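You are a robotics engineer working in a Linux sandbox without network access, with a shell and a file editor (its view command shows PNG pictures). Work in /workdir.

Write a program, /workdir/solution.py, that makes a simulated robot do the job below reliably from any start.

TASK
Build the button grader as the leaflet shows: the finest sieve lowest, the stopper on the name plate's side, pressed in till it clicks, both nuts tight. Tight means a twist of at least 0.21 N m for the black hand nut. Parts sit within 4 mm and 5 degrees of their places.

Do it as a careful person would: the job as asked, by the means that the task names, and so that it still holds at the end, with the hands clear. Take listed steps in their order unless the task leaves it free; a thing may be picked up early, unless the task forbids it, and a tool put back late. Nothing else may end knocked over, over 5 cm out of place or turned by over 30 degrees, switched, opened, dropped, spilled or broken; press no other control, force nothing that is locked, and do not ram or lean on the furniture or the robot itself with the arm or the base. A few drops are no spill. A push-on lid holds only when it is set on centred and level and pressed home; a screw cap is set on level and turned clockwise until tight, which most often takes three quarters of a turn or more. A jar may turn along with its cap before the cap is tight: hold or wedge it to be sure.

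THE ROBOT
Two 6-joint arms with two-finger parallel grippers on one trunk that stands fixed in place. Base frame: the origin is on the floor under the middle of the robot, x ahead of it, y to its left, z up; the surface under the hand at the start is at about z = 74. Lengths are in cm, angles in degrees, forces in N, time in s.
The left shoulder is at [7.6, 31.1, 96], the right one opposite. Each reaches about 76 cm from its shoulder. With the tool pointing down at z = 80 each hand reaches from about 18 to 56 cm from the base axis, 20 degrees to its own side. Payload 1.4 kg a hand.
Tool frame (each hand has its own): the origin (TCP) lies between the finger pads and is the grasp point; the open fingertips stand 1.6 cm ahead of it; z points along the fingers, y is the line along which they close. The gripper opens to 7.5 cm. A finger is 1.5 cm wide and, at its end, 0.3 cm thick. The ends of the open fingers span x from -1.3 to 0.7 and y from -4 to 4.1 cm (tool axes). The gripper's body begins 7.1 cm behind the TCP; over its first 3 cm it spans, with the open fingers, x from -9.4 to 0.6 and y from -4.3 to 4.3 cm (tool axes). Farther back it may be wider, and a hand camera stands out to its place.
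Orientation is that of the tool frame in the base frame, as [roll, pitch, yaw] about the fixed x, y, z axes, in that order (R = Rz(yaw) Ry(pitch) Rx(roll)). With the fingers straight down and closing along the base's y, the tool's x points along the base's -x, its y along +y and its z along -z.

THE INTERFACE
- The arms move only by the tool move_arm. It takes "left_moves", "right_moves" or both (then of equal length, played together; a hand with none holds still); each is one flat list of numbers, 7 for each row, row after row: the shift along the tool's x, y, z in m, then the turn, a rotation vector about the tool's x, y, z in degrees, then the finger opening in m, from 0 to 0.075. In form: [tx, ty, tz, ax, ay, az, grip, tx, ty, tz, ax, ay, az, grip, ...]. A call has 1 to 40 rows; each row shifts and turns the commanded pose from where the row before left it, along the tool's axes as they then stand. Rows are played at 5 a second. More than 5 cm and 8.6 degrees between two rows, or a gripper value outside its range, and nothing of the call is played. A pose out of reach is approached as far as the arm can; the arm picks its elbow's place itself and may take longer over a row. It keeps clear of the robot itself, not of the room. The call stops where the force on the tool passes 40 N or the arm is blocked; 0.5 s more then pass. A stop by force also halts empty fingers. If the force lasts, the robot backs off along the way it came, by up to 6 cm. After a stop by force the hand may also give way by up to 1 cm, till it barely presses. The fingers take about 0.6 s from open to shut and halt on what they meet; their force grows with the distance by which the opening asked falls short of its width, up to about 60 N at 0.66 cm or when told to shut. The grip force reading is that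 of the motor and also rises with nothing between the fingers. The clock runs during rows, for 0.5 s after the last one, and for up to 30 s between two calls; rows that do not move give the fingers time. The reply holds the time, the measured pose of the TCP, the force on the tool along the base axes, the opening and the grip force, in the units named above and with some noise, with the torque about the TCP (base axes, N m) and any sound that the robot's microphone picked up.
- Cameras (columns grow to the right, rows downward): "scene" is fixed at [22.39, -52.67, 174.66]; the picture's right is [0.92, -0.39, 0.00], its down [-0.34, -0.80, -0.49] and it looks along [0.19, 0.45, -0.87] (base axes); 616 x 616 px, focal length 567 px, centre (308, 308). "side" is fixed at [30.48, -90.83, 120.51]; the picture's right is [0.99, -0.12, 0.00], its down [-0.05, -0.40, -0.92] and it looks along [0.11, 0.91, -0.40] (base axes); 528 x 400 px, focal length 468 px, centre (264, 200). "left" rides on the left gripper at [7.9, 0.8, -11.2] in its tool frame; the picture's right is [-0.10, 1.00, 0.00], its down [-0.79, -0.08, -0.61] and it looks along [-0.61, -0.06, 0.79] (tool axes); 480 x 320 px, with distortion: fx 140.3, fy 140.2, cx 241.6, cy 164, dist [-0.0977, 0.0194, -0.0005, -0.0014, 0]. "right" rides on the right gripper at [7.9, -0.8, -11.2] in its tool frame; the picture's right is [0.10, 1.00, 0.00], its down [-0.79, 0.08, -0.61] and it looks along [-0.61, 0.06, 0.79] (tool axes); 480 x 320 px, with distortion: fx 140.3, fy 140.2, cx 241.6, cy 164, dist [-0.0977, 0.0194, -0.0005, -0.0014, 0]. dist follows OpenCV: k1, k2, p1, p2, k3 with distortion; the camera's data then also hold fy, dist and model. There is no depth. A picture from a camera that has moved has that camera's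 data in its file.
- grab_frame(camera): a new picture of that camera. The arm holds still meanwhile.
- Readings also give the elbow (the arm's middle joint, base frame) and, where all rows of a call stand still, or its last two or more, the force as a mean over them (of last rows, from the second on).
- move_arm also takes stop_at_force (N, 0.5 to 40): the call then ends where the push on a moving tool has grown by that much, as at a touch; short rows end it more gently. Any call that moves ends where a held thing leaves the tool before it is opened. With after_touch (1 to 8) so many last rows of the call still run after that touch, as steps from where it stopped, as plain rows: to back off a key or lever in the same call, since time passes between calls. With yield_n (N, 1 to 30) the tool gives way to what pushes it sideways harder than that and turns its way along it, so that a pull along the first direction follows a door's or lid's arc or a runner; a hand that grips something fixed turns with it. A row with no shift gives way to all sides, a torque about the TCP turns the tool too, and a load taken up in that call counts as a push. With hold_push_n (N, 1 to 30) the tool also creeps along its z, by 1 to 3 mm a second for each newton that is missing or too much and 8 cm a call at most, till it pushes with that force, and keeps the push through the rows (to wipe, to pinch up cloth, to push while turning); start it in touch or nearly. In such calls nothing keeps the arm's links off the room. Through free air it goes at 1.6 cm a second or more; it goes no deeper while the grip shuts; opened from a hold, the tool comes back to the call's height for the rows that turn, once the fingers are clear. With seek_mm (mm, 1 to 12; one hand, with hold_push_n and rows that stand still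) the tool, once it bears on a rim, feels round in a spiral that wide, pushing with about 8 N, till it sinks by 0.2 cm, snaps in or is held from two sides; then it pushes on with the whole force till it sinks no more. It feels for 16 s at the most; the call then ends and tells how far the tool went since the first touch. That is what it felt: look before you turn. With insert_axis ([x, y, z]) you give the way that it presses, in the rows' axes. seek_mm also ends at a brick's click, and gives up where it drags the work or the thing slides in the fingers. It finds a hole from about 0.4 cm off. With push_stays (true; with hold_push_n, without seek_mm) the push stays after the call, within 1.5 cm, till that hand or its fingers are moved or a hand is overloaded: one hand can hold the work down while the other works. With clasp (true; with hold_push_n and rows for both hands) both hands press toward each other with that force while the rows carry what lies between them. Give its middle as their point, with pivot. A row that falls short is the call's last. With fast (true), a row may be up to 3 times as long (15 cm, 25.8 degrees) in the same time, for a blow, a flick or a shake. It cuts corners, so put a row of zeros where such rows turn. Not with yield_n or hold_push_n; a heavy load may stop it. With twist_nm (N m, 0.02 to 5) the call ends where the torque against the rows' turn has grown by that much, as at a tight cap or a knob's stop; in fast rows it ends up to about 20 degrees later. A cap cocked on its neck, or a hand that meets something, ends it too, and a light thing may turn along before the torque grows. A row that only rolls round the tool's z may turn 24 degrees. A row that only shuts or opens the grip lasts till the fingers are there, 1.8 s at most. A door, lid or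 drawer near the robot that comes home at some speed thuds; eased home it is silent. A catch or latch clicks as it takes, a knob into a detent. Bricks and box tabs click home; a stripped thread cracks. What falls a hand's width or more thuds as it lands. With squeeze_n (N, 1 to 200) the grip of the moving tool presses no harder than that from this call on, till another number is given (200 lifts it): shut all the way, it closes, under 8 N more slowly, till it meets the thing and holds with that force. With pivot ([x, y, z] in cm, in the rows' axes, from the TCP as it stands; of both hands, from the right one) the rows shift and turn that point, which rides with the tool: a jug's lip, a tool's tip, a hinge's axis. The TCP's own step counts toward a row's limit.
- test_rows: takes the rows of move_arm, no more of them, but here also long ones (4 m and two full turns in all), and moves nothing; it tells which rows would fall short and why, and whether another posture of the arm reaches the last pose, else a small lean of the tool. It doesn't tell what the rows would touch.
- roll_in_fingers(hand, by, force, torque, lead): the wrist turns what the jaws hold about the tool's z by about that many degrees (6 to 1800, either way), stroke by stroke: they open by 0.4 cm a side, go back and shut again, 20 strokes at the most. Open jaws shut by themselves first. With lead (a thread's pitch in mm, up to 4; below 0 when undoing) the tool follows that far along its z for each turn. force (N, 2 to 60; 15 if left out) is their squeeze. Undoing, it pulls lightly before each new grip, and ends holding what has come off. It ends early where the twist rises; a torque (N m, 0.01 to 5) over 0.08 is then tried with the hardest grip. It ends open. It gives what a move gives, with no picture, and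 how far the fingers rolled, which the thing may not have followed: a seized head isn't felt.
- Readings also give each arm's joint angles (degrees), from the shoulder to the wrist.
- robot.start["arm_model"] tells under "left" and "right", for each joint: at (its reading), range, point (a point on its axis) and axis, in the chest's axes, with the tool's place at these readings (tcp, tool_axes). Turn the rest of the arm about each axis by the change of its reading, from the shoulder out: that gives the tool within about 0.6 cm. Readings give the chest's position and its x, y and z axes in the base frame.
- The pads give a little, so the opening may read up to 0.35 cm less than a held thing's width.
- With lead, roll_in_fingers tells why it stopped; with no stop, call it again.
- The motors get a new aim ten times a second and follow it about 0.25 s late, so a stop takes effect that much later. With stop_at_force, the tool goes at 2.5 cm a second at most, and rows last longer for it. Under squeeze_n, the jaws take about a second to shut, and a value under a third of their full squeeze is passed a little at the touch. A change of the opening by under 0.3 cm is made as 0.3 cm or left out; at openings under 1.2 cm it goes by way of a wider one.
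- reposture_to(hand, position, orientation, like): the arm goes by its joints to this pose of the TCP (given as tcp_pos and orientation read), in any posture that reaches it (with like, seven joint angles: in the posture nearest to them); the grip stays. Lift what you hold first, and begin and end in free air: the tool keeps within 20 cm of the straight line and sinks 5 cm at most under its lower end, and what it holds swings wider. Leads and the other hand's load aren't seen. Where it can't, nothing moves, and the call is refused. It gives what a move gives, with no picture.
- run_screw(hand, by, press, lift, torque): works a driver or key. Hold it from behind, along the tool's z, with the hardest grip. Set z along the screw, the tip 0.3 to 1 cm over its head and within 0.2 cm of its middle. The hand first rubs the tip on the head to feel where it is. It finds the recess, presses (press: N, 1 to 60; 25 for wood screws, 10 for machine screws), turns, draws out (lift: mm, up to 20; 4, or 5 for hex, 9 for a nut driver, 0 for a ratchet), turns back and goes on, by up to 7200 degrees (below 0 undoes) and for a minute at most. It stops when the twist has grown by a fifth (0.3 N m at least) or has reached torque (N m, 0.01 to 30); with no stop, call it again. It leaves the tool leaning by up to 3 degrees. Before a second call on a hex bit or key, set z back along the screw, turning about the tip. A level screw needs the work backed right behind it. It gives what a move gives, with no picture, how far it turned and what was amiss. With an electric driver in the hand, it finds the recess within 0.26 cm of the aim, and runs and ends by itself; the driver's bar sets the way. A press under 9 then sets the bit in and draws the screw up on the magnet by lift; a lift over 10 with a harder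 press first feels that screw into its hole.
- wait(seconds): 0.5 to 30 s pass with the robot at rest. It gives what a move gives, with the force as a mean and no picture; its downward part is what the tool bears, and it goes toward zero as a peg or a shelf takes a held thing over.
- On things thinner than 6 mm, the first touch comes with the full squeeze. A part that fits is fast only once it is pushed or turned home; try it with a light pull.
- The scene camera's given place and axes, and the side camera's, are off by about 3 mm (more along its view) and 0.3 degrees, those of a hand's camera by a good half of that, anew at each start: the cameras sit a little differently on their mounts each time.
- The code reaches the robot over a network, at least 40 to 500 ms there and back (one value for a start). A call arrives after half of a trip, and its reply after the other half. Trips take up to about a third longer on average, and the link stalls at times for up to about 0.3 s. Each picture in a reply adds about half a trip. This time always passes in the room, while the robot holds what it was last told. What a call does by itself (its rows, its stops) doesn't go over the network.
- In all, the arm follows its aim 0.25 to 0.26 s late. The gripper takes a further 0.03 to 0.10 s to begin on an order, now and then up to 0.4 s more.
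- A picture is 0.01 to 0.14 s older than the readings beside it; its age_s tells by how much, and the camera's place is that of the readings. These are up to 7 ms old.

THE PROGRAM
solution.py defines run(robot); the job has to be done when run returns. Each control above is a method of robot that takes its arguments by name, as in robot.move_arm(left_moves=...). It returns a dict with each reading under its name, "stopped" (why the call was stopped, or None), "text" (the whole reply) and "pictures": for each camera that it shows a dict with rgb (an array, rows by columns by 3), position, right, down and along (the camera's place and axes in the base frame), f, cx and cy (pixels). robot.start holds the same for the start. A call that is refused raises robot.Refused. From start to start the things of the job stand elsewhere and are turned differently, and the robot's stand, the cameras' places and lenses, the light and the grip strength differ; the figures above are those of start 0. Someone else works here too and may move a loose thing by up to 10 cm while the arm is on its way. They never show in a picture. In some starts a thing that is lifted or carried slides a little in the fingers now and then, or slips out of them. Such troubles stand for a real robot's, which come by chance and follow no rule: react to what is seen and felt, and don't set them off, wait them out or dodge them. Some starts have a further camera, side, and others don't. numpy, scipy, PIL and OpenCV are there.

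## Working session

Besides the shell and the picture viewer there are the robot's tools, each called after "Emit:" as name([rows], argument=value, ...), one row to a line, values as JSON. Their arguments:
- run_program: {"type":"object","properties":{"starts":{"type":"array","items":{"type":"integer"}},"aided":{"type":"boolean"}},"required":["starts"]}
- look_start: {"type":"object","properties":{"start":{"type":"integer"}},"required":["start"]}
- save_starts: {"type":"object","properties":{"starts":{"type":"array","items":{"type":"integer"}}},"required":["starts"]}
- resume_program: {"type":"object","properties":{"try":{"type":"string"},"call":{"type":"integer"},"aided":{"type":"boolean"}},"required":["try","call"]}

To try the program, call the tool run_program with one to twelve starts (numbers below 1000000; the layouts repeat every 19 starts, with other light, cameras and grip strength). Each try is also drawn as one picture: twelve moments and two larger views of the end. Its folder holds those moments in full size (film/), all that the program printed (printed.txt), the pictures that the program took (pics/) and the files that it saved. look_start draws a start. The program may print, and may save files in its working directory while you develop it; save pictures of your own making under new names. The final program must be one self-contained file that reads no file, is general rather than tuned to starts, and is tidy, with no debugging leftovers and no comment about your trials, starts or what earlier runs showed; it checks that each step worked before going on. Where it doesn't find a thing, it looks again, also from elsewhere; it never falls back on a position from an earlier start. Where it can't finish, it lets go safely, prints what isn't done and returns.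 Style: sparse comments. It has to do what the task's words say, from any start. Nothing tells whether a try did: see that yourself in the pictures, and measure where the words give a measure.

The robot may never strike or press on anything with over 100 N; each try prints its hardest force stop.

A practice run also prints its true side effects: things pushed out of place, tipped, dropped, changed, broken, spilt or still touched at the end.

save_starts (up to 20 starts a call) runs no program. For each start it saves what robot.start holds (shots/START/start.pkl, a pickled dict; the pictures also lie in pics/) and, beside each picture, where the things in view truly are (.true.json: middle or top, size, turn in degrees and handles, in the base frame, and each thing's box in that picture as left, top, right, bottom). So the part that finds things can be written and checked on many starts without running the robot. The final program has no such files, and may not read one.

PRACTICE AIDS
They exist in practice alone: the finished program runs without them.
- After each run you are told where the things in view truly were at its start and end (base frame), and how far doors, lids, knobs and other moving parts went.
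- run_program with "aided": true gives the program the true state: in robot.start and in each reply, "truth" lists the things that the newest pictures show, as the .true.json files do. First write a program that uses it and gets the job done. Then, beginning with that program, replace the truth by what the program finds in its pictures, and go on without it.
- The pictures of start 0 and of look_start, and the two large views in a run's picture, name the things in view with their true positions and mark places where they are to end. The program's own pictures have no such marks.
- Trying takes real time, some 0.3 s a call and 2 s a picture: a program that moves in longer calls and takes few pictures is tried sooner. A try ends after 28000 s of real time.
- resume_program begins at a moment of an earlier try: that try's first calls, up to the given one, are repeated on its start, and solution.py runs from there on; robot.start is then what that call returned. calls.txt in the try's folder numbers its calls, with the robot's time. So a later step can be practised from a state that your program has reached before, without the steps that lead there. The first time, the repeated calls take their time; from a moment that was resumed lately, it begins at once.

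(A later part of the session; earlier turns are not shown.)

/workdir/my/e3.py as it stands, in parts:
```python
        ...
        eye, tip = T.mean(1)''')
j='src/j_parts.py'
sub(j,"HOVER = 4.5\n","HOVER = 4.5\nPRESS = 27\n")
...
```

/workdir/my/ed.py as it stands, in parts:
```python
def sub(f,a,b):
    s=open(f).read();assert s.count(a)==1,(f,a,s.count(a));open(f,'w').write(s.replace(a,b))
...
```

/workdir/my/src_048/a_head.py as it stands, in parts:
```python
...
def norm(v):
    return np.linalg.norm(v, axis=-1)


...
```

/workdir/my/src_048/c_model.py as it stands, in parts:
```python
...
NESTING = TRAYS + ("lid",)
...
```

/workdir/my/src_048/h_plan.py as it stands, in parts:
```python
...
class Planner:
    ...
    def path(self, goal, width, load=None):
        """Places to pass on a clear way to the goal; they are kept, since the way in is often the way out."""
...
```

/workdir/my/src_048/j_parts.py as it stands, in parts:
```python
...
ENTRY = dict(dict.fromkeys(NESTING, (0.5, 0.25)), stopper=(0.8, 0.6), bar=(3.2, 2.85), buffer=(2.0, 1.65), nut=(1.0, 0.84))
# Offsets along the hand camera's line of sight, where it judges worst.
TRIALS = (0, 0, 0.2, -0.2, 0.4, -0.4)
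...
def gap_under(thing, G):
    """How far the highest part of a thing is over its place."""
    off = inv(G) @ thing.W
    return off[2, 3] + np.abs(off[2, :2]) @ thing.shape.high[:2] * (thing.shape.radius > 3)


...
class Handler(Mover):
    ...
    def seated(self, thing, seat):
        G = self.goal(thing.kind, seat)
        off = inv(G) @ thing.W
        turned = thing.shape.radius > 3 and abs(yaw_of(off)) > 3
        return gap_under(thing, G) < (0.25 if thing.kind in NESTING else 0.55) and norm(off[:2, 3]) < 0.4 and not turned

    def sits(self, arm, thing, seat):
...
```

```bash
cd /workdir && cat src/l_job.py src/k_base.py
```

```text
# ---------------------------------------------------------------- the job

THREAD = 0.125
TIGHT = 0.43
IN_LID = inv(dict(SEATS)["lid"]) @ dict(SEATS)["stopper"]


class Builder(Hauler):
    def __init__(self, robot):
        super().__init__(robot)
        self.finished, self.begun, self.setbacks = False, None, 0

    def tie(self, stopper):
        """A stopper that has clicked goes with the lid."""
        lid = self.stack[-1]
        self.world.hang(stopper, lid, lid.W @ IN_LID, spread(stopper, 0.03, 0, 0))

    def press(self, arm, T):
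        """Pushes down on the stopper ever harder, till it clicks."""
        q = arm.angles(T)
        for push in range(3, 37, 3):
            self.play(arm, [q] * 2, False, -push * UP)
            if self.world.latched:
                break
        self.play(arm, [q] * (push // 3 + 2), False)

    def press_held(self, arm, seat):
        stopper = arm.held
        self.play(arm, [arm.angles(self.goal("stopper", seat) @ inv(stopper.T))] * 3, False, -3 * UP)
        self.check_hold(arm, share=0.3)
        self.press(arm, self.goal("stopper", seat) @ inv(stopper.T))
        if self.world.latched:
            arm.held = None
            self.tie(stopper)
            self.measure_stack(arm, 0.1)
            self.centre(arm, stopper, seat)

    def press_with_tips(self, stopper, seat):
        tips = raised(np.array([grasp.T for grasp in grasps("stopper")]), 1.15)
        T = self.goal("stopper", seat) @ tips
        costs = {arm: Planner(self.world, arm, self.others(stopper), False, PRESS).pose_costs(0.5, raised(T, 0.3), raised(T, 2.5))
                 for arm in self.arms.values()}
        arm = min(costs, key=lambda arm: costs[arm].min())
        k = costs[arm].argmin()
        if np.isinf(costs[arm][k]):
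            raise Trouble("no hand reaches the stopper")
        arm.failed.append(coordinates(T[k]))
        self.rest(self.world.other(arm))
        self.travel(arm, raised(T[k], 2.5), 0.5)
        self.sight(arm, stopper, spread(stopper, 0.05, 0.5, 0))
        T = self.goal("stopper", seat) @ tips[k]
        self.reach(arm, raised(T, 0.6))
        self.press(arm, T)
        self.withdraw(arm)
        return arm

    def turn(self, arm, nut, grasp, start, end, step=7, sink=0.0, free=False, **options):
        angles = np.linspace(start, end, int(abs(end - start) / step) + 2)[1:]
        return self.play(arm, [arm.angles(raised(nut.W, -sink) @ flat(0, 0, 0, a) @ grasp) for a in angles], free, **options)

    def start_nut(self, arm, seat):
        """Turns the nut that the hand holds on its rod as far as the wrist goes."""
        nut, G = arm.held, self.goal("nut", seat)
        held = inv(nut.T)
        T = G @ flat(0, 0, gap_under(nut, G), yaw_of(inv(G) @ nut.W))
        for sweep in range(0, 120, 10):
            if slack(arm.angles(T @ flat(0, 0, 0, -sweep - 10) @ held)) < 3:
                break
        self.turn(arm, Body(T), held, 0, -sweep, 5, 0.25)

    def wind(self, arm, nut, grasp, at, end):
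        """Turns on in small steps while the nut resists; returns the angle reached and whether the nut is tight."""
        twists = [0.3, 0.3]
        while at > end - 4 and max(twists[-3:]) > 0.2:
            self.turn(arm, nut, grasp, at, at - 3, 1.5)
            at -= 3
            twists.append(arm.torque[2])
            if np.mean(twists[-2:]) > TIGHT and len(twists) > 3:
                return at, True
        return at, False

    def run_down(self, nut, seat):
        """Screws a nut down stroke by stroke and tightens it."""
        G = self.goal("nut", seat)
        self.world.hang(nut, self.base, G @ flat(0, 0, gap_under(nut, G)), spread(nut, 0.03, 0.3, 0, 0.06))
        strokes = self.options("nut", nut.W, self.others(nut), 0.3, True)
        if not strokes:
            raise Trouble("no hand can turn the nut")
        (arm, _), (_, grasp, sweep) = min(strokes.items(), key=lambda item: item[1][0])
        self.rest(self.world.other(arm))
        self.travel(arm, raised(nut.W @ grasp.T, 2), 4.4)
        for stroke in range(int(3600 / sweep)):
            if stroke % 4 == 0:
                self.belief.loosen(self.base, spread(self.base, 0.03, 0, 0.15, 0))
                if not seen(self.sight(arm, nut, spread(nut, 0, 0, 0, 0.04))):
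                    self.lose(nut, "is not on its rod")
            self.reach(arm, nut.W @ grasp.T, 0.22)
            arm.grip = 0
            stopped = self.turn(arm, nut, grasp.T, 0, -sweep, sink=0.1, twist_nm=0.25)
            at, tight = float(np.clip(wrap(yaw_of(inv(nut.W) @ arm.hand.W @ inv(grasp.T))), -sweep, 0)), False
            if stopped or arm.torque[2] > 0.25:
                at, tight = self.wind(arm, nut, grasp.T, at, -sweep)
                self.turn(arm, nut, grasp.T, at, at + 2)
            nut.T = raised(nut.T, THREAD * at / 360)
            if tight:
                self.grip(arm, 4.4)
                self.withdraw(arm, 2)
                return arm
            arm.grip = 4.4
            self.turn(arm, nut, grasp.T, at, 0, free=True)
        raise Trouble("the nut did not come tight")

    def put_in(self, kind, seat):
        plan = self.plan_fetch(kind, seat)
        if kind in TRAYS and on_table(plan[1].W) and (plan[0] > 12 or self.setbacks > 2):
            self.draw_near()
            plan = self.plan_fetch(kind, seat)
        arm = self.fetch(kind, seat, plan)
        thing = arm.held
        (self.nest if kind in NESTING else self.enter)(arm, seat)
        self.begun = thing
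        if kind == "nut":
            self.start_nut(arm, seat)
        elif kind == "stopper":
            self.press_held(arm, seat)
        elif kind in ("bar", "buffer"):
            self.play(arm, arm.route([coordinates(raised(self.goal(kind, seat), -0.1) @ inv(thing.T))], 0.3), False, -2 * UP)
            self.play(arm, [arm.linkage.q], False)
            self.check_hold(arm, share=0.5)
        self.let_go(arm, self.base)
        self.withdraw(arm)
        return arm

    def install(self, kind, seat):
        """Puts the next part in, or goes on with one that is already there, and checks it."""
        arm = self.arms["left"] if self.begun else self.put_in(kind, seat)
        thing = self.begun
        if kind == "nut":
            arm = self.run_down(thing, seat)
        elif kind == "stopper" and not self.world.latched:
            arm = self.press_with_tips(thing, seat)
        sits = self.sits(arm, thing, seat)
        if not (self.world.latched if kind == "stopper" else sits):
            if kind != "nut":
                self.begun = None
                self.world.hang(thing, None, thing.W, spread(thing, 0.1, 1, 1))
            raise Trouble(f"the {kind} does not sit in its place")
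        self.begun = None
        self.built.append(thing)

    def true_up(self):
        """Looks whether the stack has crept, and works it back into line by the stopper."""
        stopper, seat = self.world.all("stopper")[0], dict(SEATS)["stopper"]
        if not self.world.latched:
            self.press_with_tips(stopper, seat)
        self.tie(stopper)
        for lift in (0, 3, 6):
            places = self.seat_options("stopper", raised(stopper.W, lift), self.others(stopper))
            _, arm, _, grasp = best_move(places, places)
            if arm:
                break
        else:
            raise Trouble("no hand comes near the stopper")
        self.rest(self.world.other(arm))
        self.travel(arm, raised(stopper.W @ grasp.T, 1.8 + lift), grasp.opening)
        for allowed in (0.24, 0.28, 0.32, 0.37):
            self.measure_stack(arm, 0.15)
            if not self.world.latched:
                raise Trouble("the stopper has come loose")
            if norm(self.worst_offset(stopper, seat)) < allowed:
                return
            if lift:
                continue
            self.reach(arm, stopper.W @ grasp.T, 0.12)
            self.grip(arm, 0, 15)
            if abs(arm.width - grasp.width) > 0.4:
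                raise Trouble("the stopper was not gripped")
            self.measure_stack(arm, 0.1)
            self.centre(arm, stopper, seat, 0.2)
            self.let_go(arm, None)
            self.withdraw(arm, 1.8)
        raise Trouble("the stack stands out of line")

    def find(self, kind):
        """Looks for all missing things, and for one of this kind from ever more places."""
        world = self.world

        def found():
            return any(thing not in self.built for thing in world.all(kind))

        if len(world.things) < sum(KIT.values()):
            world.look("scene", *HANDS)
            world.search(KIT, 8, 1.4)
        lookouts = [(arm, mirrored(arm, place)) for place in SURVEY for arm in self.arms.values()]
        lookouts.sort(key=lambda entry: norm(entry[1][:2] + (8, 0) - world.lost.get(kind, flat(40, 0, 0))[:2, 3]))
        for k, (arm, place) in enumerate(lookouts):
            if found():
                return
            with contextlib.suppress(NoWay):
                self.rest(world.other(arm))
                self.travel(arm, tool_poses(place))
                world.look(arm.name, *["scene"] * (k % 3 == 2))
                world.search([kind], 12, max(1.3 - 0.1 * k, 1))
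        if not found():
            raise Trouble(f"cannot find the {kind}")

    def put_back(self, arm):
        thing = arm.held
        self.withdraw(arm, 4 if arm.place[2] > TABLE + 8 else 1)
        spots = self.spots(thing, self.others(thing), 60)
        T = np.reshape(spots, (-1, 4, 4)) @ inv(thing.T)
        costs = Planner(self.world, arm).pose_costs(arm.width + 1.7, T, over(T, 3))
        if np.isfinite(costs).any():
            with contextlib.suppress(NoWay):
                return self.set_down(arm, spots[costs.argmin()])
        self.set_down(arm, self.came_from)

    def recover(self):
        """Empties the hands and draws them back; what slipped out of them is looked for anew."""
        for arm in self.arms.values():
            if arm.held and arm.width < 0.4:
                self.forget(arm.held)
                arm.held = None
            if arm.held in self.built + [self.begun] and arm.held:
                self.let_go(arm, self.base)
            elif arm.held:
                self.put_back(arm)
            elif arm.grip == 0:
                self.grip(arm, min(arm.width + 2, 7.5))
        for arm in self.arms.values():
            if norm(arm.place - mirrored(arm, REST)) > 6:
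                self.withdraw(arm, 3 if self.setbacks < 3 else 1)
                self.world.look(arm.name)
                self.rest(arm)

    def step(self):
        for arm in self.arms.values():
            if arm.adrift:
                self.rest(arm)
        if len(self.built) == len(SEATS):
            self.true_up()
            self.finished = True
            return
        kind, seat = SEATS[len(self.built)]
        if not self.world.all("base"):
            self.find("base")
        self.base = self.world.all("base")[0]
        self.find(kind)
        if self.begun not in self.world.things:
            self.begun = None
        for thing in self.loose:
            if thing.kind == kind and not self.begun and self.seated(thing, raised(seat, 0.3 * (kind == "nut"))):
                self.begun = thing
                self.world.hang(thing, self.base, thing.W, spread(thing, 0.2, 1, 1.5))
        if kind == "lid" and not self.begun:
            self.draw_near()
        self.install(kind, seat)

    def build(self):
        self.survey()
        while not self.finished:
            try:
                if self.setbacks:
                    self.recover()
                self.step()
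                self.setbacks = 0
            except Trouble as trouble:
                print("Setback:", trouble)
                self.setbacks += 1
                if self.setbacks > 5:
                    raise
        for arm in self.arms.values():
            self.rest(arm)

    def give_up(self, why):
        print("Stopped:", why)
        left = [kind for kind, _ in SEATS[len(self.built):]]
        print("Not done:", "fitting " + ", ".join(left) if left else "the last check of the stack")
        for _ in range(3):
            with contextlib.suppress(Trouble, self.robot.Refused):
                return self.recover()


def run(robot):
    builder = Builder(robot)
    try:
        builder.build()
        print("The button grader is built.")
    except Exception as why:
        builder.give_up(why)


# ---------------------------------------------------------------- drawing the base near

GYRATION, DRAG = 10.0, 6.0
PULLS = np.array([(s, length * np.cos(a), length * np.sin(a)) for s in (1, -1) for length in (4, 8)
                  for a in np.radians(np.arange(0, 360, 30))])
# Heading off the line toward the other rod, and tilt, of a hand that takes a rod low down.
ROD_GRASPS = np.array(list(itertools.product(range(-66, 67, 22), (63, 72))), float)
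ROD_HEIGHT = 8.5


def flats(B):
    """Poses on the table from an array of x, y and yaw."""
    return tool_poses(np.stack(np.broadcast_arrays(B[..., 0], B[..., 1], TABLE, B[..., 2], 0, 0), -1)) * (-1, 1, -1, 1)


def dragged(B, pulls, steps=4):
    """The places that a base slides through while one of its rods is pulled."""
    way = [B]
    for _ in range(steps):
        turn = np.radians(way[-1][..., 2])
        lever = ROD_X * pulls[..., :1] * np.stack([-np.sin(turn), np.cos(turn)], -1)
        step = pulls[..., 1:] / steps
        spin = (lever * step).sum(-1, keepdims=True) / (GYRATION ** 2 + ROD_X ** 2)
        way.append(way[-1] + np.concatenate([step - spin * lever, np.degrees(spin)], -1))
    return np.stack(np.broadcast_arrays(*way), -2)


def rod_grasps(B, end):
    """Tool poses that hold the rod at one end of a base."""
    B, end = B[..., None, :], np.asarray(end)[..., None]
    turn = np.radians(B[..., 2])
    return tool_poses(np.stack(np.broadcast_arrays(
        B[..., 0] + end * ROD_X * np.cos(turn), B[..., 1] + end * ROD_X * np.sin(turn), TABLE + ROD_HEIGHT,
        B[..., 2] + 90 + 90 * end + ROD_GRASPS[:, 0], ROD_GRASPS[:, 1], 0), -1))


def intrusion(B, P):
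    """How deep the deepest of the points lies inside each base's outline."""
    W = flats(B)
    local = np.einsum("...ni,...ij->...nj", P[:, :2] - W[..., None, :2, 3], W[..., :2, :2])
    return (SHAPES["base"].high[:2] - np.abs(local)).min(-1).max(-1)


class Hauler(Handler):
    def top_cost(self, B):
        """How awkward the bar and the nuts would be with the base at each place."""
        W, arms = flats(B), self.arms.values()
        options = [grasp for grasp in grasps("bar") if grasp.family[0] in (10, 20, 30, 40) and grasp.family[1] in (-2, 0)]
        T = raised(W, ROD_SHOULDER + 4.2)[:, None] @ np.array([grasp.T for grasp in options])
        q = np.array([arm.rough_angles(T) for arm in arms])
        bar = 6 * shortfall(slack(q), 0, 14) + np.square(q[..., 4:] / (55, 100)).sum(-1) + [grasp.cost for grasp in options]
        cost = np.minimum(bar.min((0, 2)), 12) + 0.06 * np.abs(B[:, 1] - np.median([thing.W[1, 3] for thing in self.loose]))
        for end in (1, -1):
            rod = W[:, :2, 3] + end * ROD_X * W[:, :2, 0]
            away = np.min([norm(rod - arm.origin[:2, 3]) for arm in arms], 0)
            cost += np.clip(away - 43, 0, 4) ** 2 / 8 + np.maximum(away - 47, 0) + np.maximum(33 - away, 0)
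        return cost + sum(self.shadow_cost(W, thing) for thing in self.loose if thing.kind not in TRAYS)

    def shadow_cost(self, W, thing):
        """How much the base would be in the way of an arm that reaches low for a far part."""
        berths = [np.zeros(len(W))]
        for arm in self.arms.values():
            line = (thing.W - arm.origin)[:2, 3]
            posts = np.array([W[:, :2, 3] + end * ROD_X * W[:, :2, 0] for end in (1, 0, -1)]) - arm.origin[:2, 3]
            apart = norm(posts - np.clip(posts @ line / (line @ line), 0, 1)[..., None] * line) - [[0], [6.5], [0]]
            berths.append(apart.min(0) + np.maximum(58 - norm(line), 0) - np.maximum(norm(line) - 68, 0) * 3)
        return 2 * np.clip((8.5 - np.max(berths, 0)) / 3, 0, 2) ** 2

    def plan_pulls(self, banned):
        """A beam search for the pulls that bring the base well within reach; returns them with the places passed."""
        start = np.array([*self.base.W[:2, 3], yaw_of(self.base.W)])
        outline = np.array([(x, y, 0, 1) for x in (-11.5, -4, 4, 11.5) for y in (-7, 0, 7)]).T
        parts = [apply(thing.W, thing.shape.points[thing.shape.rank < 20 / len(thing.shape.rank)]) for thing in self.loose]
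        B, effort, hits, pulls = start[None], np.zeros(1), np.zeros((1, len(parts)), bool), np.zeros((1, 0), int)
        best = (self.top_cost(B)[0] - 1, pulls[0])
        for level in range(6):
            before, pull = np.divmod(np.arange(len(B) * len(PULLS)), len(PULLS))
            way = dragged(B[before], PULLS[pull])[:, ::2]
            margin = lookup(self.world.table, np.swapaxes(flats(way) @ outline, -1, -2)).min(-1)
            T = rod_grasps(way[:, ::2], PULLS[pull, :1])
            ease = np.max([slack(arm.rough_angles(T)).min(1) for arm in self.arms.values()], (0, 2))
            keep = (margin[:, 1:].min(1) >= np.minimum(margin[:, 0], 3)) & (ease > 4) & ~(np.isin(pull, banned) & (level == 0))
            if not keep.any():
                break
            before, pull, way = before[keep], pull[keep], way[keep]
            hits = hits[before] | np.array([intrusion(way[:, 1:], P).max(1) > -1.5 for P in parts]).T
            B, pulls = way[:, -1], np.c_[pulls[before], pull]
            effort = effort[before] + 0.3 + 0.03 * norm(PULLS[pull, 1:]) + shortfall(ease[keep], 3, 12)
            total = self.top_cost(B) + effort + 0.8 * hits.sum(1)
            order = np.argsort(total)
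            order = order[np.sort(np.unique((B[order] / (2.5, 2.5, 12)).round(), axis=0, return_index=True)[1])[:30]]
            if total[order[0]] < best[0]:
                best = (total[order[0]], pulls[order[0]])
            B, effort, hits, pulls = B[order], effort[order], hits[order], pulls[order]
        places = [start]
        for pull in best[1]:
            places += list(dragged(places[-1], PULLS[pull])[1:])
        return best[1], np.array(places)

    def stand_ins(self, B):
        base = Body(flats(B), kind="base")
        return [base] + [Body(thing.T, base, thing.kind) for thing in self.built]

    def pull(self, pull, way):
        """Takes a rod low down and draws it; returns False where no hand can."""
        ends = rod_grasps(way[[0, -1]], pull[0])
        back = ends[0].copy()
        back[:, :2, 3] -= 4.5 * unit(back[:, :2, 2])
        costs = {arm: Planner(self.world, arm, neighbour=False).pose_costs(3.4, ends[0], back)
                 + Planner(self.world, arm, self.loose, False).pose_costs(3.4, ends[1]) for arm in self.arms.values()}
        arm = min(costs, key=lambda arm: costs[arm].min())
        k, base = costs[arm].argmin(), self.base
        if np.isinf(costs[arm][k]):
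            return False
        grasp, ready = inv(base.W) @ ends[0][k], inv(base.W) @ back[k]
        self.rest(self.world.other(arm))
        self.travel(arm, base.W @ ready, 3.4)
        if not seen(self.sight(arm, base, spread(base, 0.05, 0, 0.2, 0))):
            self.lose(base, "is not where it was")
        self.reach(arm, base.W @ ready, 0.3)
        self.reach(arm, base.W @ grasp, 0.2)
        self.grip(arm, 0, 35)
        if abs(arm.width - 1.35) > 0.4:
            raise Trouble("the rod was not gripped")
        lead = arm.lead.copy()
        for B in way[1:]:
            arm.unsettle(2)
            self.play(arm, arm.route([coordinates(flats(B) @ grasp)], 0.25), force=DRAG * unit(np.r_[pull[1:], 0]))
            W = arm.hand.W @ inv(grasp)
            rod = apply(W, (pull[0] * ROD_X, 0, ROD_HEIGHT))[:2] - apply(base.W, (pull[0] * ROD_X, 0, 0))[:2]
            now = dragged(np.array([*base.W[:2, 3], yaw_of(base.W)]), np.r_[pull[0], rod])[-1]
            self.world.hang(base, None, flats(now), spread(base, 0.4, 0.15, 3, 0.02))
            self.loosen_stack(0.05)
            self.world.look(arm.name, "scene")
        arm.lead = lead
        self.play(arm, [arm.linkage.q] * 3, False)
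        self.grip(arm, 3.4)
        self.slide(arm, shifted(arm.hand.W, np.r_[-4.5 * unit(arm.hand.W[:2, 2]), 0]))
        if not seen(self.sight(arm, base, spread(base, 0.2, 0.05, 1, 0), "scene")):
            self.lose(base, "did not follow the pull")
        return True

    def shut_in(self, thing, later):
        """Whether a part that is easily picked now would be hard to pick beside the moved base."""
        if norm((thing.W - later[0].W)[:2, 3]) > 28:
            return False
        then = cheapest(self.options(thing.kind, thing.W, later + [other for other in self.loose if other is not thing]))
        return then > 8 and then > cheapest(self.pick_options(thing)) + 4

    def set_aside(self, thing, way):
        picks, later = self.pick_options(thing), self.stand_ins(way[-1])
        seat = next(seat for kind, seat in SEATS[len(self.built):] if kind == thing.kind)
        places = self.seat_options(thing.kind, later[0].W @ seat, later) if thing.kind == "bar" else {}
        _, move, W = self.best_detour(thing, picks, places, later, [Body(flats(B), kind="base") for B in way]) \
            if picks else (0, None, None)
        if move:
            self.pick(thing, move)
            self.set_down(move.arm, W)
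        return move is not None

    def draw_near(self):
        """Walks the base, rod by rod, to where the hands can work on its top; parts in the way are set aside first."""
        banned, moved = [], []
        for _ in range(30):
            pulls, way = self.plan_pulls(banned)
            if not len(pulls):
                return
            near = [thing for thing in self.loose if intrusion(way[1:5], apply(thing.W, thing.shape.points)).max() > -1.2]
            hidden = (thing for thing in self.loose if thing not in moved and self.shut_in(thing, self.stand_ins(way[-1])))
            thing = near[0] if near else next(hidden, None)
            moved.append(thing)
            if not (thing and self.set_aside(thing, way)):
                banned = [] if not near and self.pull(PULLS[pulls[0]], way[:5]) else banned + [pulls[0]]
```

```bash
cd /workdir && python3 - <<'E'
import sys; sys.path.insert(0,'my')
from ed import sub
sub('src/j_parts.py','''        return gap_under(thing, G) < (0.25 if thing.kind in NESTING else 0.55) and norm(off[:2, 3]) < 0.4 and not turned
''','''        return gap_under(thing, G) < PLAY[thing.kind] and norm(off[:2, 3]) < 0.4 and not turned
''')
sub('src/j_parts.py','''# Offsets along the hand''','''# The gap under a part that counts as seated; the bar rocks on the lid's handle till the nuts are on.
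PLAY = dict(dict.fromkeys(NESTING, 0.25), stopper=0.55, bar=0.9, buffer=0.65, nut=0.55)
# Offsets along the hand''')
E
cat src/a_head.py src/b_kin.py src/c_model.py src/d_vision.py
```

```text
"""Builds the button grader: pan, five sieves, lid, stopper, cross bar, buffers and nuts."""
import collections
import contextlib
import copy
import functools
import itertools
import re

import cv2
import numpy as np
from scipy import fft
from scipy.sparse.csgraph import dijkstra
from scipy.spatial import ConvexHull
from scipy.spatial.transform import Rotation

TABLE = 74.0
UP = np.array([0.0, 0.0, 1.0])
HANDS = ("left", "right")


class Trouble(Exception):
    """A step did not work out."""


class NoWay(Trouble):
    """No clear path was found."""


# ---------------------------------------------------------------- poses (cm, degrees)

def rot(vector):
    return cv2.Rodrigues(np.radians(np.asarray(vector, float)))[0]


def rotvec(R):
    return Rotation.from_matrix(R).as_rotvec(degrees=True)


def pose(p=(0, 0, 0), R=None):
    T = np.eye(4)
    T[:3, 3] = p
    if R is not None:
        T[:3, :3] = R
    return T


def flat(x, y, z, yaw=0.0):
    return pose((x, y, z), rot((0, 0, yaw)))


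def inv(T):
    return pose(-T[:3, :3].T @ T[:3, 3], T[:3, :3].T)


def apply(T, P):
    return np.asarray(P, float) @ T[:3, :3].T + T[:3, 3]


def twist(x):
    return pose(x[:3], rot(x[3:]))


def untwist(T):
    return np.r_[T[:3, 3], rotvec(T[:3, :3])]


def shifted(T, d):
    return pose(d) @ T


def raised(T, height):
    return shifted(T, (0, 0, height))


def yaw_of(T):
    return np.degrees(np.arctan2(T[1, 0], T[0, 0]))


def lean_of(T):
    return np.degrees(np.arccos(np.clip(T[2, 2], -1, 1)))


def wrap(angle, period=360.0):
    return (angle + period / 2) % period - period / 2


def norm(v):
    return np.linalg.norm(v, axis=-1)


def unit(v):
    return v / np.maximum(norm(v), 1e-9)[..., None]


def tool_poses(c):
    """From x, y, z, heading, tilt and side lean: fingers down, the camera behind them, tips swung forward by tilt."""
    c = np.asarray(c, float)
    T = np.zeros(c.shape[:-1] + (4, 4)) + np.eye(4)
    R = Rotation.from_euler("ZYX", (c[..., 3:] * (1, -1, 1)).reshape(-1, 3), degrees=True).as_matrix()
    T[..., :3, :3], T[..., :3, 3] = R.reshape(c.shape[:-1] + (3, 3)) * (-1, 1, -1), c[..., :3]
    return T


def coordinates(T):
    angles = Rotation.from_matrix(T[..., :3, :3].reshape(-1, 3, 3) * (-1, 1, -1)).as_euler("ZYX", degrees=True)
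    return np.concatenate([T[..., :3, 3], angles.reshape(T.shape[:-2] + (3,)) * (1, -1, 1)], -1)


# ---------------------------------------------------------------- arm geometry

LINKS = ((0, 0, 0), (2, 0, 0), (0, 0, 26.4), (24.5, 0, 6), (7.4, 0, 0), (0, 0, 0))
AXES = (2, 1, 1, 1, 2, 0)
FLANGE = pose((16.63, 0, -4.4), np.array([[0, 0, 1.0], [0, 1, 0], [-1, 0, 0]]))
LOWEST = np.array([-100, -60, 30, -86, -80, -116.0])
HIGHEST = np.array([100, 105, 165, 86, 80, 116.0])
MASSES = ((1, (0, 0, 13), 1.2), (2, (12, 0, 5), 1.0), (3, (4, 0, 2), 0.45), (4, (2, 0, 0), 0.4), (5, (8, 0, -0.5), 0.7))


def link_frames(q):
    """Frames of the six links and the tool, from the shoulder, for any array of joint angles."""
    a = np.radians(q - np.array([0, 0, 90, 0, 0, 0]))
    T, frames = np.eye(4), []
    for j, (offset, axis) in enumerate(zip(LINKS, AXES)):
        M = np.zeros(a.shape[:-1] + (4, 4)) + pose(offset)
        u, v = (axis + 1) % 3, (axis + 2) % 3
        M[..., u, u] = M[..., v, v] = np.cos(a[..., j])
        M[..., v, u] = np.sin(a[..., j])
        M[..., u, v] = -M[..., v, u]
        T = T @ M
        frames.append(T)
    return frames + [T @ FLANGE]


def joint_angles(T):
    """Inverse of link_frames; a pose out of reach gives a straight elbow."""
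    F = T @ inv(FLANGE)
    w = F[..., :3, 3]
    turn = np.arctan2(w[..., 1], w[..., 0])
    c, s = np.cos(turn)[..., None], np.sin(turn)[..., None]
    out, across, up = c * F[..., 0, :3] + s * F[..., 1, :3], c * F[..., 1, :3] - s * F[..., 0, :3], F[..., 2, :3]
    pitch = np.arctan2(-up[..., 0], out[..., 0])
    r = norm(w[..., :2]) - 2 - 7.4 * np.cos(pitch)
    h = w[..., 2] + 7.4 * np.sin(pitch)
    upper, fore = 26.4, np.hypot(24.5, 6)
    bend = np.arccos(np.clip((r * r + h * h - upper ** 2 - fore ** 2) / (2 * upper * fore), -1, 1))
    shoulder = np.arctan2(r, h) - np.arctan2(fore * np.sin(bend), upper + fore * np.cos(bend))
    elbow = bend + np.arctan2(6, 24.5)
    return np.degrees(np.stack([turn, shoulder, elbow, pitch + np.pi / 2 - shoulder - elbow,
                                np.arcsin(np.clip(across[..., 0], -1, 1)),
                                np.arctan2(-across[..., 2], across[..., 1])], -1))


def gravity_torques(q):
    frames = link_frames(q)
    torque = np.zeros(q.shape)
    for link, centre, mass in MASSES:
        P = frames[link][..., :3, :] @ np.r_[centre, 1]
        for j in range(1, min(link, 4) + 1):
            lever, axis = P - frames[j][..., :3, 3], frames[j][..., :3, AXES[j]]
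            torque[..., j] += 0.0981 * mass * (lever[..., 0] * axis[..., 1] - lever[..., 1] * axis[..., 0])
    return torque


# ---------------------------------------------------------------- shapes of the things

# Lightness, redness and blueness against the table's: of a top face, then of a side face.
PAINTS = dict(
    table=(0, 0, 0, 0, 0, 0), white=(0.18, -0.08, 0.25, -0.26, -0.05, 0.17),
    red=(-0.52, 0.72, -0.32, -1.05, 0.9, -0.5), yellow=(-0.13, 0.09, -0.85, -0.92, 0.17, -1.4),
    green=(-0.51, -0.55, 0.09, -1.05, -0.66, 0.03), blue=(-0.46, -0.36, 1.05, -1.06, -0.47, 1.25),
    black=(-0.85, -0.06, 0.24, -1.4, -0.04, 0.17), mesh=(-0.3, -0.07, 0.23, -0.6, -0.04, 0.1),
    floor=(-0.4, -0.1, 0.29, -0.6, -0.05, 0.15), walnut=(-0.7, 0.25, -0.24, -1.12, 0.26, -0.38),
    pine=(-0.17, 0.12, -0.29, -0.5, 0.13, -0.33), handle=(-0.63, 0.3, -0.4, -1.2, 0.34, -0.6),
    frame=(-0.25, -0.06, 0.27, -0.7, 0.03, 0.1), rod=(-0.3, -0.05, 0.17, -0.48, 0.04, -0.02),
    bar=(0.1, -0.1, 0.32, -0.29, -0.02, 0.08), hole=(-0.7, -0.03, 0.1, -0.7, -0.03, 0.1),
    rubber=(-0.25, -0.09, 0.29, -0.68, -0.03, 0.1), orange=(-0.39, 0.64, -0.7, -0.97, 0.7, -0.95),
    brass=(-0.3, 0.08, -0.55, -0.7, 0.15, -0.8), plate=(-0.3, 0.02, -0.03, -0.3, 0.02, -0.03),
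    nut=(-0.85, -0.04, 0.13, -1.3, -0.02, 0.08), robot=(-1.0, -0.05, 0.2, -1.2, -0.05, 0.2))
PAINT = {name: k for k, name in enumerate(PAINTS)}
TOP_TONE, SIDE_TONE = np.split(np.array(list(PAINTS.values())), 2, 1)
SHINY = np.isin(list(PAINTS), ("mesh", "frame", "rod", "bar", "hole", "brass", "plate"))
TONE_SPREAD = np.c_[0.27 + 0.15 * SHINY, (0.05, 0.07) + 0.25 * np.abs(TOP_TONE[:, 1:]) + (0.03, 0.1) * np.abs(TOP_TONE[:, :1])]
TONE_SPREAD[PAINT["nut"]] = (0.42, 0.1, 0.25)

TRAYS = ("white", "red", "yellow", "green", "blue", "black")
NESTING = TRAYS + ("lid",)
KIT = dict(dict.fromkeys(TRAYS[1:] + ("base", "white", "lid", "bar", "stopper"), 1), nut=2, buffer=2)
ROD_X, ROD_SHOULDER, ROD_TOP = 9.2, 21.5, 24.7
PITCH, DECK, HOLE_Y = 2.5, 3.2, -3.0


def box(x, y, heights, paint, at=(0, 0)):
    return np.array([[-x, -y], [x, -y], [x, y], [-x, y]], float) + at, heights, paint


def disc(r, heights, paint, at=(0, 0)):
    a = np.arange(24) * np.pi / 12
    return np.c_[np.cos(a), np.sin(a)] * r * 1.005 + at, heights, paint


def walls(heights, paint):
    return [box(5.69, 0.4, heights, paint, (0, s * 5.29)) for s in (1, -1)] + \
           [box(0.4, 5.69, heights, paint, (s * 5.29, 0)) for s in (1, -1)]


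class Shape:
    """Convex solids for casting rays, and points along their edges."""

    def __init__(self, prisms=(), hulls=()):
        self.solids, corners, edges = [], [], []
        for outline, (low, high), paint in prisms:
            following = np.roll(outline, -1, 0)
            along = unit(following - outline)
            normal = np.c_[along[:, 1], -along[:, 0], 0 * along[:, 0]]
            offsets = np.r_[(normal[:, :2] * outline).sum(1), high, -low]
            self.solids.append((np.vstack([normal, UP, -UP]), offsets, PAINT[paint]))
            for j, (a, b) in enumerate(zip(outline, following)):
                corners += [(*a, low), (*a, high)]
                edges.append((np.r_[a, high], np.r_[b, high], normal[j], UP))
                if high - low > 0.05:
                    edges.append((np.r_[a, low], np.r_[b, low], normal[j], -UP))
                    edges.append((np.r_[a, low], np.r_[a, high], normal[j], normal[j - 1]))
        for points in hulls:
            planes = np.unique(ConvexHull(points).equations.round(4), axis=0)
            self.solids.append((planes[:, :3], -planes[:, 3], PAINT["robot"]))
            corners += list(points)
        rows = []
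        for a, b, one, other in edges:
            count = int(np.ceil(norm(b - a) / 0.3))
            rows += [np.r_[a + (b - a) * (j + 0.5) / count, (b - a) / count, one, other] for j in range(count)]
        self.points, self.steps, self.face_a, self.face_b = np.split(np.reshape(rows, (-1, 12)), 4, 1)
        self.rank = np.arange(len(rows)) * 0.618034 % 1
        self.low, self.high = np.min(corners, 0), np.max(corners, 0)
        self.middle = (self.low + self.high) / 2
        self.radius = norm(corners - self.middle).max()


def make_shapes():
    rods = [disc(r, heights, paint, (s * ROD_X, 0)) for s in (1, -1) for r, heights, paint in (
        (1.03, (DECK, 3.67), "frame"), (0.68, (DECK, ROD_SHOULDER), "rod"), (0.38, (ROD_SHOULDER, ROD_TOP), "rod"))]
    parts = {kind: walls((0.5, 3.0), kind) + [box(4.89, 4.89, (0, 0.85), "floor" if kind == "white" else "mesh")]
             for kind in TRAYS}
    parts.update(
        base=[box(11.47, 6.97, (0.35, DECK), "walnut"), box(5.55, 0.01, (0.76, 2.77), "plate", (0, -6.98))]
        + walls((DECK, 3.8), "frame") + rods,
        lid=[box(5.7, 5.7, (0.5, 1.35), "pine"), box(2.95, 1.04, (1.35, 3.0), "handle"),
             disc(1.2, (1.35, 1.36), "hole", (0, HOLE_Y))],
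        bar=[box(10.79, 1.09, (0, 1.2), "bar")] + [disc(0.45, (1.2, 1.21), "hole", (s * ROD_X, 0)) for s in (1, -1)],
        buffer=[disc(1.08, (0, 1.0), "rubber"), disc(0.45, (1.0, 1.01), "hole")],
        nut=[disc(1.46, (0.6, 1.6), "nut"), disc(0.78, (1.6, 1.61), "brass"), disc(0.38, (1.6, 1.62), "nut")],
        stopper=[disc(1.48, (0.8, 2.02), "orange"), disc(1.07, (0, 0.8), "orange")])
    return {kind: Shape(prisms) for kind, prisms in parts.items()}


SHAPES = make_shapes()

# Upright blocks that stand for the things as obstacles: x, half length, half width, rounding, bottom, top.
BLOCKS = dict({kind: [(0, 5.7, 5.7, 0, 0, 3.0)] for kind in TRAYS},
              base=[(0, 11.5, 7, 0, 0, 3.8)] + [(s * ROD_X, 0, 0, r, 0, top) for s in (1, -1)
                                                for r, top in ((0.7, ROD_SHOULDER), (0.4, ROD_TOP))],
              lid=[(0, 5.7, 5.7, 0, 0, 1.4), (0, 3, 1.05, 0, 0, 3.1)], bar=[(0, 10.8, 1.1, 0, 0, 1.2)],
              handle=[(0, 3, 1.05, 0, 0, 3.1)],
              buffer=[(0, 0, 0, 1.1, 0, 1.0)], nut=[(0, 0, 0, 1.5, 0, 1.6)], stopper=[(0, 0, 0, 1.5, 0, 2.2)])


@functools.lru_cache(None)
def gripper_shape(width):
    finger = ((0.8, -0.1, 1.7), (-1.4, -0.1, 1.7), (0.8, 0.4, 1.7), (-1.4, 0.4, 1.7), (0.9, -0.1, -7), (0.9, 2.4, -7),
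              (0.9, 2.2, -5.2), (-9.4, -0.1, -5), (-9.4, 1.5, -5), (-9.4, -0.1, -7), (-9.4, 2, -7))
    return Shape(hulls=[[(x, s * (width / 2 + y), z) for x, y, z in finger] for s in (1, -1)] + [
        list(itertools.product((0.9, -9.4), (-4.6, 4.6), (-6.2, -10))),
        list(itertools.product((-1.2, -7.6), (-3.2, 3.2), (-10, -25)))])


class Body:
    """A frame that hangs on another one, or on the room."""
    size = 6

    def __init__(self, T=None, parent=None, kind=None, shape=None):
        self.T = np.eye(4) if T is None else T
        self.parent, self.kind, self.shape = parent, kind, SHAPES.get(kind, shape)

    @property
    def W(self):
        return self.T if self.parent is None else self.parent.W @ self.T

    def chain(self):
        return [self] + (self.parent.chain() if self.parent else [])

    def motion(self):
        """Velocity at the room's origin and spin (radians) for a unit of each unknown."""
        W = self.W
        axes, spins = W[:3, :3].T, np.radians(W[:3, :3].T)
        return np.block([[axes, 0 * axes], [np.cross(W[:3, 3], spins), spins]]).T

    def nudge(self, x):
        self.T = self.T @ twist(x)


class Linkage(Body):
    """The joints of an arm: they stand off their readings and sag under weight."""
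    size = 12

    def __init__(self, shoulder):
        super().__init__(parent=shoulder)
        self.error, self.q = np.r_[np.zeros(6), 0, 0.045, 0.048, 0.2, 0.93, 0], None

    def true_angles(self, q):
        return q + self.error[:6] + self.error[6:] * gravity_torques(q)

    def read_angles(self, true):
        return true - self.error[:6] - self.error[6:] * gravity_torques(true - self.error[:6])

    def set(self, q):
        self.q = q
        self.frames = link_frames(self.true_angles(q))
        self.T = self.frames[-1]

    def motion(self):
        frames = self.parent.W @ np.array(self.frames[:6])
        spins = np.radians(frames[np.arange(6), :3, AXES])
        joints = np.c_[np.cross(frames[:, :3, 3], spins), spins].T
        return np.c_[joints, joints * gravity_torques(self.q)]

    def nudge(self, x):
        self.error = self.error + x
        self.set(self.q)


# ---------------------------------------------------------------- fitting shapes to pictures

OPPONENT = np.array([[1 / 3, 1 / 3, 1 / 3], [1.2, -1.2, 0], [-0.75, -0.75, 1.5]])


def tones(rgb):
    """Lightness, redness and blueness, in which a change of light is only a shift."""
    return np.log(np.maximum(rgb, 0) + 12.0) @ OPPONENT.T


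def shade(paint, slope):
    return SIDE_TONE[paint] + (TOP_TONE - SIDE_TONE)[paint] * np.clip(slope, 0, 1)[..., None]


def likeness(tone, paint, slope=1.0):
    return np.exp(-0.5 * (((tone - shade(paint, np.asarray(slope))) / TONE_SPREAD[paint]) ** 2).sum(-1))


def camera_pose(picture):
    u, _, vt = np.linalg.svd(np.c_[picture["right"], picture["down"], picture["along"]])
    return pose(picture["position"], u @ vt)


class View:
    def __init__(self, picture, camera):
        self.camera, self.light, self.robot = camera, np.zeros(3), []
        self.rgb = np.asarray(picture["rgb"], np.float32)
        self.focal = np.array([picture["f"], picture.get("fy", picture["f"])])
        self.centre = np.array([picture["cx"], picture["cy"]]) - 0.5
        self.dist = np.asarray(picture.get("dist", np.zeros(5)), float)

    def lens(self, Q):
        x = np.clip(Q[..., :2] / np.maximum(Q[..., 2:], 1e-3), -9, 9)
        a, b, k = x[..., :1], x[..., 1:], self.dist
        r = a * a + b * b
        skew = np.concatenate([2 * k[2] * a * b + k[3] * (r + 2 * a * a), k[2] * (r + 2 * b * b) + 2 * k[3] * a * b], -1)
        return (x * (1 + k[0] * r + k[1] * r * r + k[4] * r ** 3) + skew) * self.focal + self.centre

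    def project(self, P):
        return self.lens(apply(inv(self.camera.W), P))

    def inside(self, uv):
        return ((uv > 3) & (uv < np.array(self.rgb.shape[1::-1]) - 4)).all(-1)

    def pixels(self, uv):
        uv = uv.astype(np.float32)
        return cv2.remap(self.rgb, uv[..., 0], uv[..., 1], cv2.INTER_CUBIC, borderMode=cv2.BORDER_REPLICATE)

    def sample(self, P):
        """The tones at a grid of points in the room, and which of them lie in the picture."""
        Q = apply(inv(self.camera.W), P)
        uv = self.lens(Q)
        return tones(self.pixels(uv)) - self.light, self.inside(uv) & (Q[..., 2] > 1.5)

    def rays(self, step):
        """A point on the line of sight of every so many pixels."""
        uv = grid(np.arange(0.0, self.rgb.shape[0], step), np.arange(0.0, self.rgb.shape[1], step), 0)[..., 1::-1]
        x = cv2.undistortPoints(((uv - self.centre) / self.focal).reshape(-1, 1, 2), np.eye(3), self.dist)[:, 0]
        return apply(self.camera.W, np.c_[x, np.ones(len(x))]).reshape(*uv.shape[:2], 3)

    def expect(self, P, scene):
        """Distance, paint and slope of what the picture should show in the direction of each point."""
        eye = self.camera.W[:3, 3]
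        return [x.reshape(P.shape[:-1]) for x in cast(eye, unit(P.reshape(-1, 3) - eye), scene + self.robot)]

    def bare_table(self, P, scene):
        return self.expect(P, scene)[1] == PAINT["table"]

    def measure_light(self, scene):
        self.light = np.zeros(3)
        P = grid(np.arange(33.0, 63), np.arange(-48.0, 56), TABLE)
        tone, shown = self.sample(P)
        tone = tone[shown & self.bare_table(P, scene)]
        self.light = np.median(tone, 0) if len(tone) > 30 else np.median(tones(self.rgb[:100]), (0, 1))

    def prefers(self, scene, other, body):
        """By how much the colours round a body agree better with one scene than with another, and on how many pixels."""
        eye, middle, s = self.camera.W[:3, 3], apply(body.W, body.shape.middle), np.linspace(-1, 1, 60)
        P = middle + grid(s, s, 0) @ np.linalg.svd((middle - eye)[None])[2][::-1] * body.shape.radius
        tone, shown = self.sample(P)
        (_, paint, slope), (_, paint2, slope2) = self.expect(P[shown], scene), self.expect(P[shown], other)
        gain = (likeness(tone[shown], paint, slope) - likeness(tone[shown], paint2, slope2))[paint != paint2]
        area = (self.focal[0] * body.shape.radius / 30 / norm(middle - eye)) ** 2
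        return np.array([gain.sum(), len(gain)]) * area


def grid(xs, ys, z):
    return np.stack(np.broadcast_arrays(xs[:, None], ys[None], float(z)), -1)


def cast(eye, rays, scene):
    """Distance, paint and upward slope of the face that each ray meets first."""
    depth = np.where(rays[:, 2] < -1e-3, (TABLE - eye[2]) / np.minimum(rays[:, 2], -1e-3), 1e4)
    paint, slope = np.zeros(len(rays), int), np.ones(len(rays))
    for body in scene:
        W, shape = body.W, body.shape
        origin, local = apply(inv(W), eye), rays @ W[:3, :3]
        middle = shape.middle - origin
        near = np.flatnonzero(middle @ middle - (local @ middle) ** 2 < shape.radius ** 2)
        for normals, offsets, own in shape.solids if len(near) else ():
            rate = local[near] @ normals.T + 1e-12
            crossing = (offsets - normals @ origin) / rate
            entries = np.where(rate < 0, crossing, -1e9)
            entry = entries.max(1)
            hit = (entry > 0) & (entry < depth[near]) & (entry < np.where(rate > 0, crossing, 1e9).min(1))
            k = near[hit]
            depth[k], paint[k], slope[k] = entry[hit], own, normals[entries[hit].argmax(1)] @ W[2, :3]
    return depth, paint, slope


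class Edges:
    """Points on the edges of bodies that a view should show, and the like edges near them in its picture."""

    def __init__(self, view, bodies, scene, reach):
        self.view, self.bodies = view, bodies
        lens = view.camera.W
        eye, found = lens[:3, 3], []
        for k, body in enumerate(bodies):
            shape, W = body.shape, body.W
            sight = apply(inv(W), eye) - shape.points
            a, b = (sight * shape.face_a).sum(1) > 0, (sight * shape.face_b).sum(1) > 0
            chosen = np.flatnonzero((a != b) | (a & b & ((shape.face_a * shape.face_b).sum(1) < 0.5)))
            local, step = shape.points[chosen], shape.steps[chosen] @ W[:3, :3].T
            P = apply(W, local)
            uv = view.project(P)
            run = view.project(P + 0.1 * step) - uv
            keep = view.inside(uv) & ((P - eye) @ lens[:3, 2] > 1.5) & (shape.rank[chosen] < norm(run) * 4)
            found.append(np.c_[np.full(len(P), k), local, P, step, uv, unit(run)[:, ::-1] * (-1, 1)][keep])
        owner, local, P, step, uv, across = np.split(np.vstack(found), (1, 4, 7, 10, 12), 1)
        side = unit(np.cross(P - eye, step))
        scale = ((view.project(P + 0.01 * side) - uv) * across).sum(1) / 0.01 + 1e-9
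        half = 0.5 * side / scale[:, None]
        depth, paint, slope = view.expect(np.array([P - half, P + half]), scene)
        expected = shade(paint, slope)
        contrast, rod = expected[1] - expected[0], (paint == PAINT["rod"]).sum(0) == 1
        keep = (depth.min(0) > norm(P - eye) - 0.25 - 3 / np.abs(scale)) & ((norm(contrast) > 0.12) | rod) \
            & (paint != PAINT["robot"]).all(0)
        self.owner, self.local, self.uv, self.across = owner[keep, 0].astype(int), local[keep], uv[keep], across[keep]
        self.match = np.zeros(keep.sum())
        if keep.any():
            self.search(contrast[keep], paint[:, keep], rod[keep], reach)

    def search(self, contrast, paint, rod, reach):
        s = np.arange(-reach - 2, reach + 2.01, 0.5)
        across = self.across[:, None]
        line, along = self.uv[:, None] + s[:, None] * across, across[..., ::-1] * (1, -1)
        profile = sum(self.view.pixels(line + k * along) for k in (-0.8, 0, 0.8)) / 3
        steep, tone, s = norm(profile[:, 4:-2] - profile[:, 2:-4]), tones(profile), s[4:-4]
        weight = np.where(SHINY[paint].any(0)[:, None, None], (0.3, 1, 1), 1.0)
        seen, wanted = (tone[:, 7:-1] - tone[:, 1:-7]) * weight, contrast[:, None] * weight
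        agreement = (unit(seen) * unit(wanted)).sum(-1)
        in_shadow = np.where((paint[0] == paint[1])[:, None], -0.7 * agreement, -1)
        like = np.clip((np.maximum(agreement, in_shadow) - 0.35) / 0.45, 0, 1) \
            * np.clip((norm(seen) / (norm(wanted) + 1e-6) - 0.12) / 0.33, 0, 1)
        before, here, after = steep[:, :-2], steep[:, 1:-1], steep[:, 2:]
        quality = np.where(rod[:, None], 0.6, like) * np.clip((here - 3) / 12, 0, 1) * ((here > before) & (here >= after))
        offset = s + 0.25 * np.clip((before - after) / np.minimum(before - 2 * here + after, -1e-6), -1, 1)
        best = np.argsort(-quality * (1 - 0.3 * np.abs(s) / reach), 1)[:, :3]
        self.offset, self.quality = np.take_along_axis(offset, best, 1), np.take_along_axis(quality, best, 1)

    def equations(self, spread):
        """For each body: normal equations for its motion against the camera."""
        if not len(self.owner):
            return
        W = np.array([body.W for body in self.bodies])[self.owner]
        P = np.einsum("nij,nj->ni", W[:, :3, :3], self.local) + W[:, :3, 3]
        uv = self.view.project(P[:, None] + 0.01 * np.eye(4)[:, 1:])
        x = ((uv - self.uv[:, None]) * self.across[:, None]).sum(-1)
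        gradient, error = (x[:, 1:] - x[:, :1]) / 0.01, x[:, :1] - self.offset
        belief = self.quality * np.exp(-0.5 * (error / spread) ** 2)
        weight = self.quality * belief / (belief.sum(1, keepdims=True) + 0.25) / (1.6 * spread) ** 2
        self.match = (np.minimum(2 * self.quality, 1) * np.exp(-0.5 * error ** 2)).max(1)
        rows = np.c_[gradient, np.cross(P, gradient)]
        for k in np.unique(self.owner):
            own = self.owner == k
            yield self.bodies[k], rows[own].T @ (rows * weight.sum(1)[:, None])[own], rows[own].T @ (weight * error).sum(1)[own]

    def support(self, body):
        """How many edge points of the body should show, and how many of them do."""
        own = self.owner == self.bodies.index(body)
        return np.array([own.sum(), self.match[own].sum()])


class Belief:
    """A Kalman filter over the places of all things and the errors of arms and cameras."""

    def __init__(self):
        self.slots, self.cov = {}, np.zeros((0, 0))

    def reset(self, body, sigma):
        if body not in self.slots:
            self.slots[body] = slice(len(self.cov), len(self.cov) + body.size)
            self.cov = np.pad(self.cov, (0, body.size))
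        self.loosen(body, sigma, 0.0)

    def loosen(self, body, sigma, keep=1.0, about=None):
        """Adds doubt along and about the body's axes, or those of another body."""
        k, ways = self.slots[body], np.diag(sigma)
        if about:
            ways = np.linalg.solve(body.motion(), about.motion()) @ ways
        self.cov[k] *= keep
        self.cov[:, k] *= keep
        self.cov[k, k] += ways @ ways.T

    def coupling(self, body, other, motions):
        J = np.zeros((6, len(self.cov)))
        for sign, chain in ((1, body.chain()), (-1, other.chain() if other else ())):
            for link in chain:
                if link in self.slots:
                    if link not in motions:
                        motions[link] = link.motion()
                    J[:, self.slots[link]] += sign * motions[link]
        return J

    def doubt(self, body, other=None):
        """Standard deviations of a body's pose against another, in its own axes."""
        J = np.linalg.solve(body.motion(), self.coupling(body, other, {}))
        return np.sqrt(np.abs(np.diag(J @ self.cov @ J.T)))

    def shift(self, x):
        for body, k in self.slots.items():
            if np.abs(x[k]).max() > 1e-9:
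                body.nudge(x[k])

    def fit(self, views, bodies, scene, reaches):
        """Moves everything till the edges of the bodies lie on those in the pictures; returns their support."""
        n = len(self.cov)
        moved, eye, slack = np.zeros(n), np.eye(n), np.diag(np.square([0.015] * 3 + [0.1] * 3))
        for reach in reaches:
            edges = [Edges(view, bodies, scene, reach) for view in views]
            for spread in np.geomspace(0.7 * reach, max(0.2 * reach, 0.5), 4):
                H, g, motions = np.zeros((n, n)), np.zeros(n), {}
                for seen in edges:
                    for body, A, b in seen.equations(spread):
                        J = self.coupling(body, seen.view.camera, motions)
                        wanted, got = seen.support(body)
                        trust = 1.0 if reach > reaches[-1] else np.clip(got / wanted / 0.2 - 1, 0, 1)
                        soften = trust * np.linalg.inv(np.eye(6) + A @ motions[body] @ slack @ motions[body].T)
                        H, g = H + J.T @ soften @ A @ J, g + J.T @ soften @ b
                total = self.cov @ np.linalg.solve(eye + H @ self.cov, H @ moved - g)
                self.shift(total - moved)
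                moved = total
        cov = np.linalg.solve(eye + self.cov @ H, self.cov)
        self.cov, self.edges = (cov + cov.T) / 2, edges
        return {body: sum(seen.support(body) for seen in edges) for body in bodies}
```

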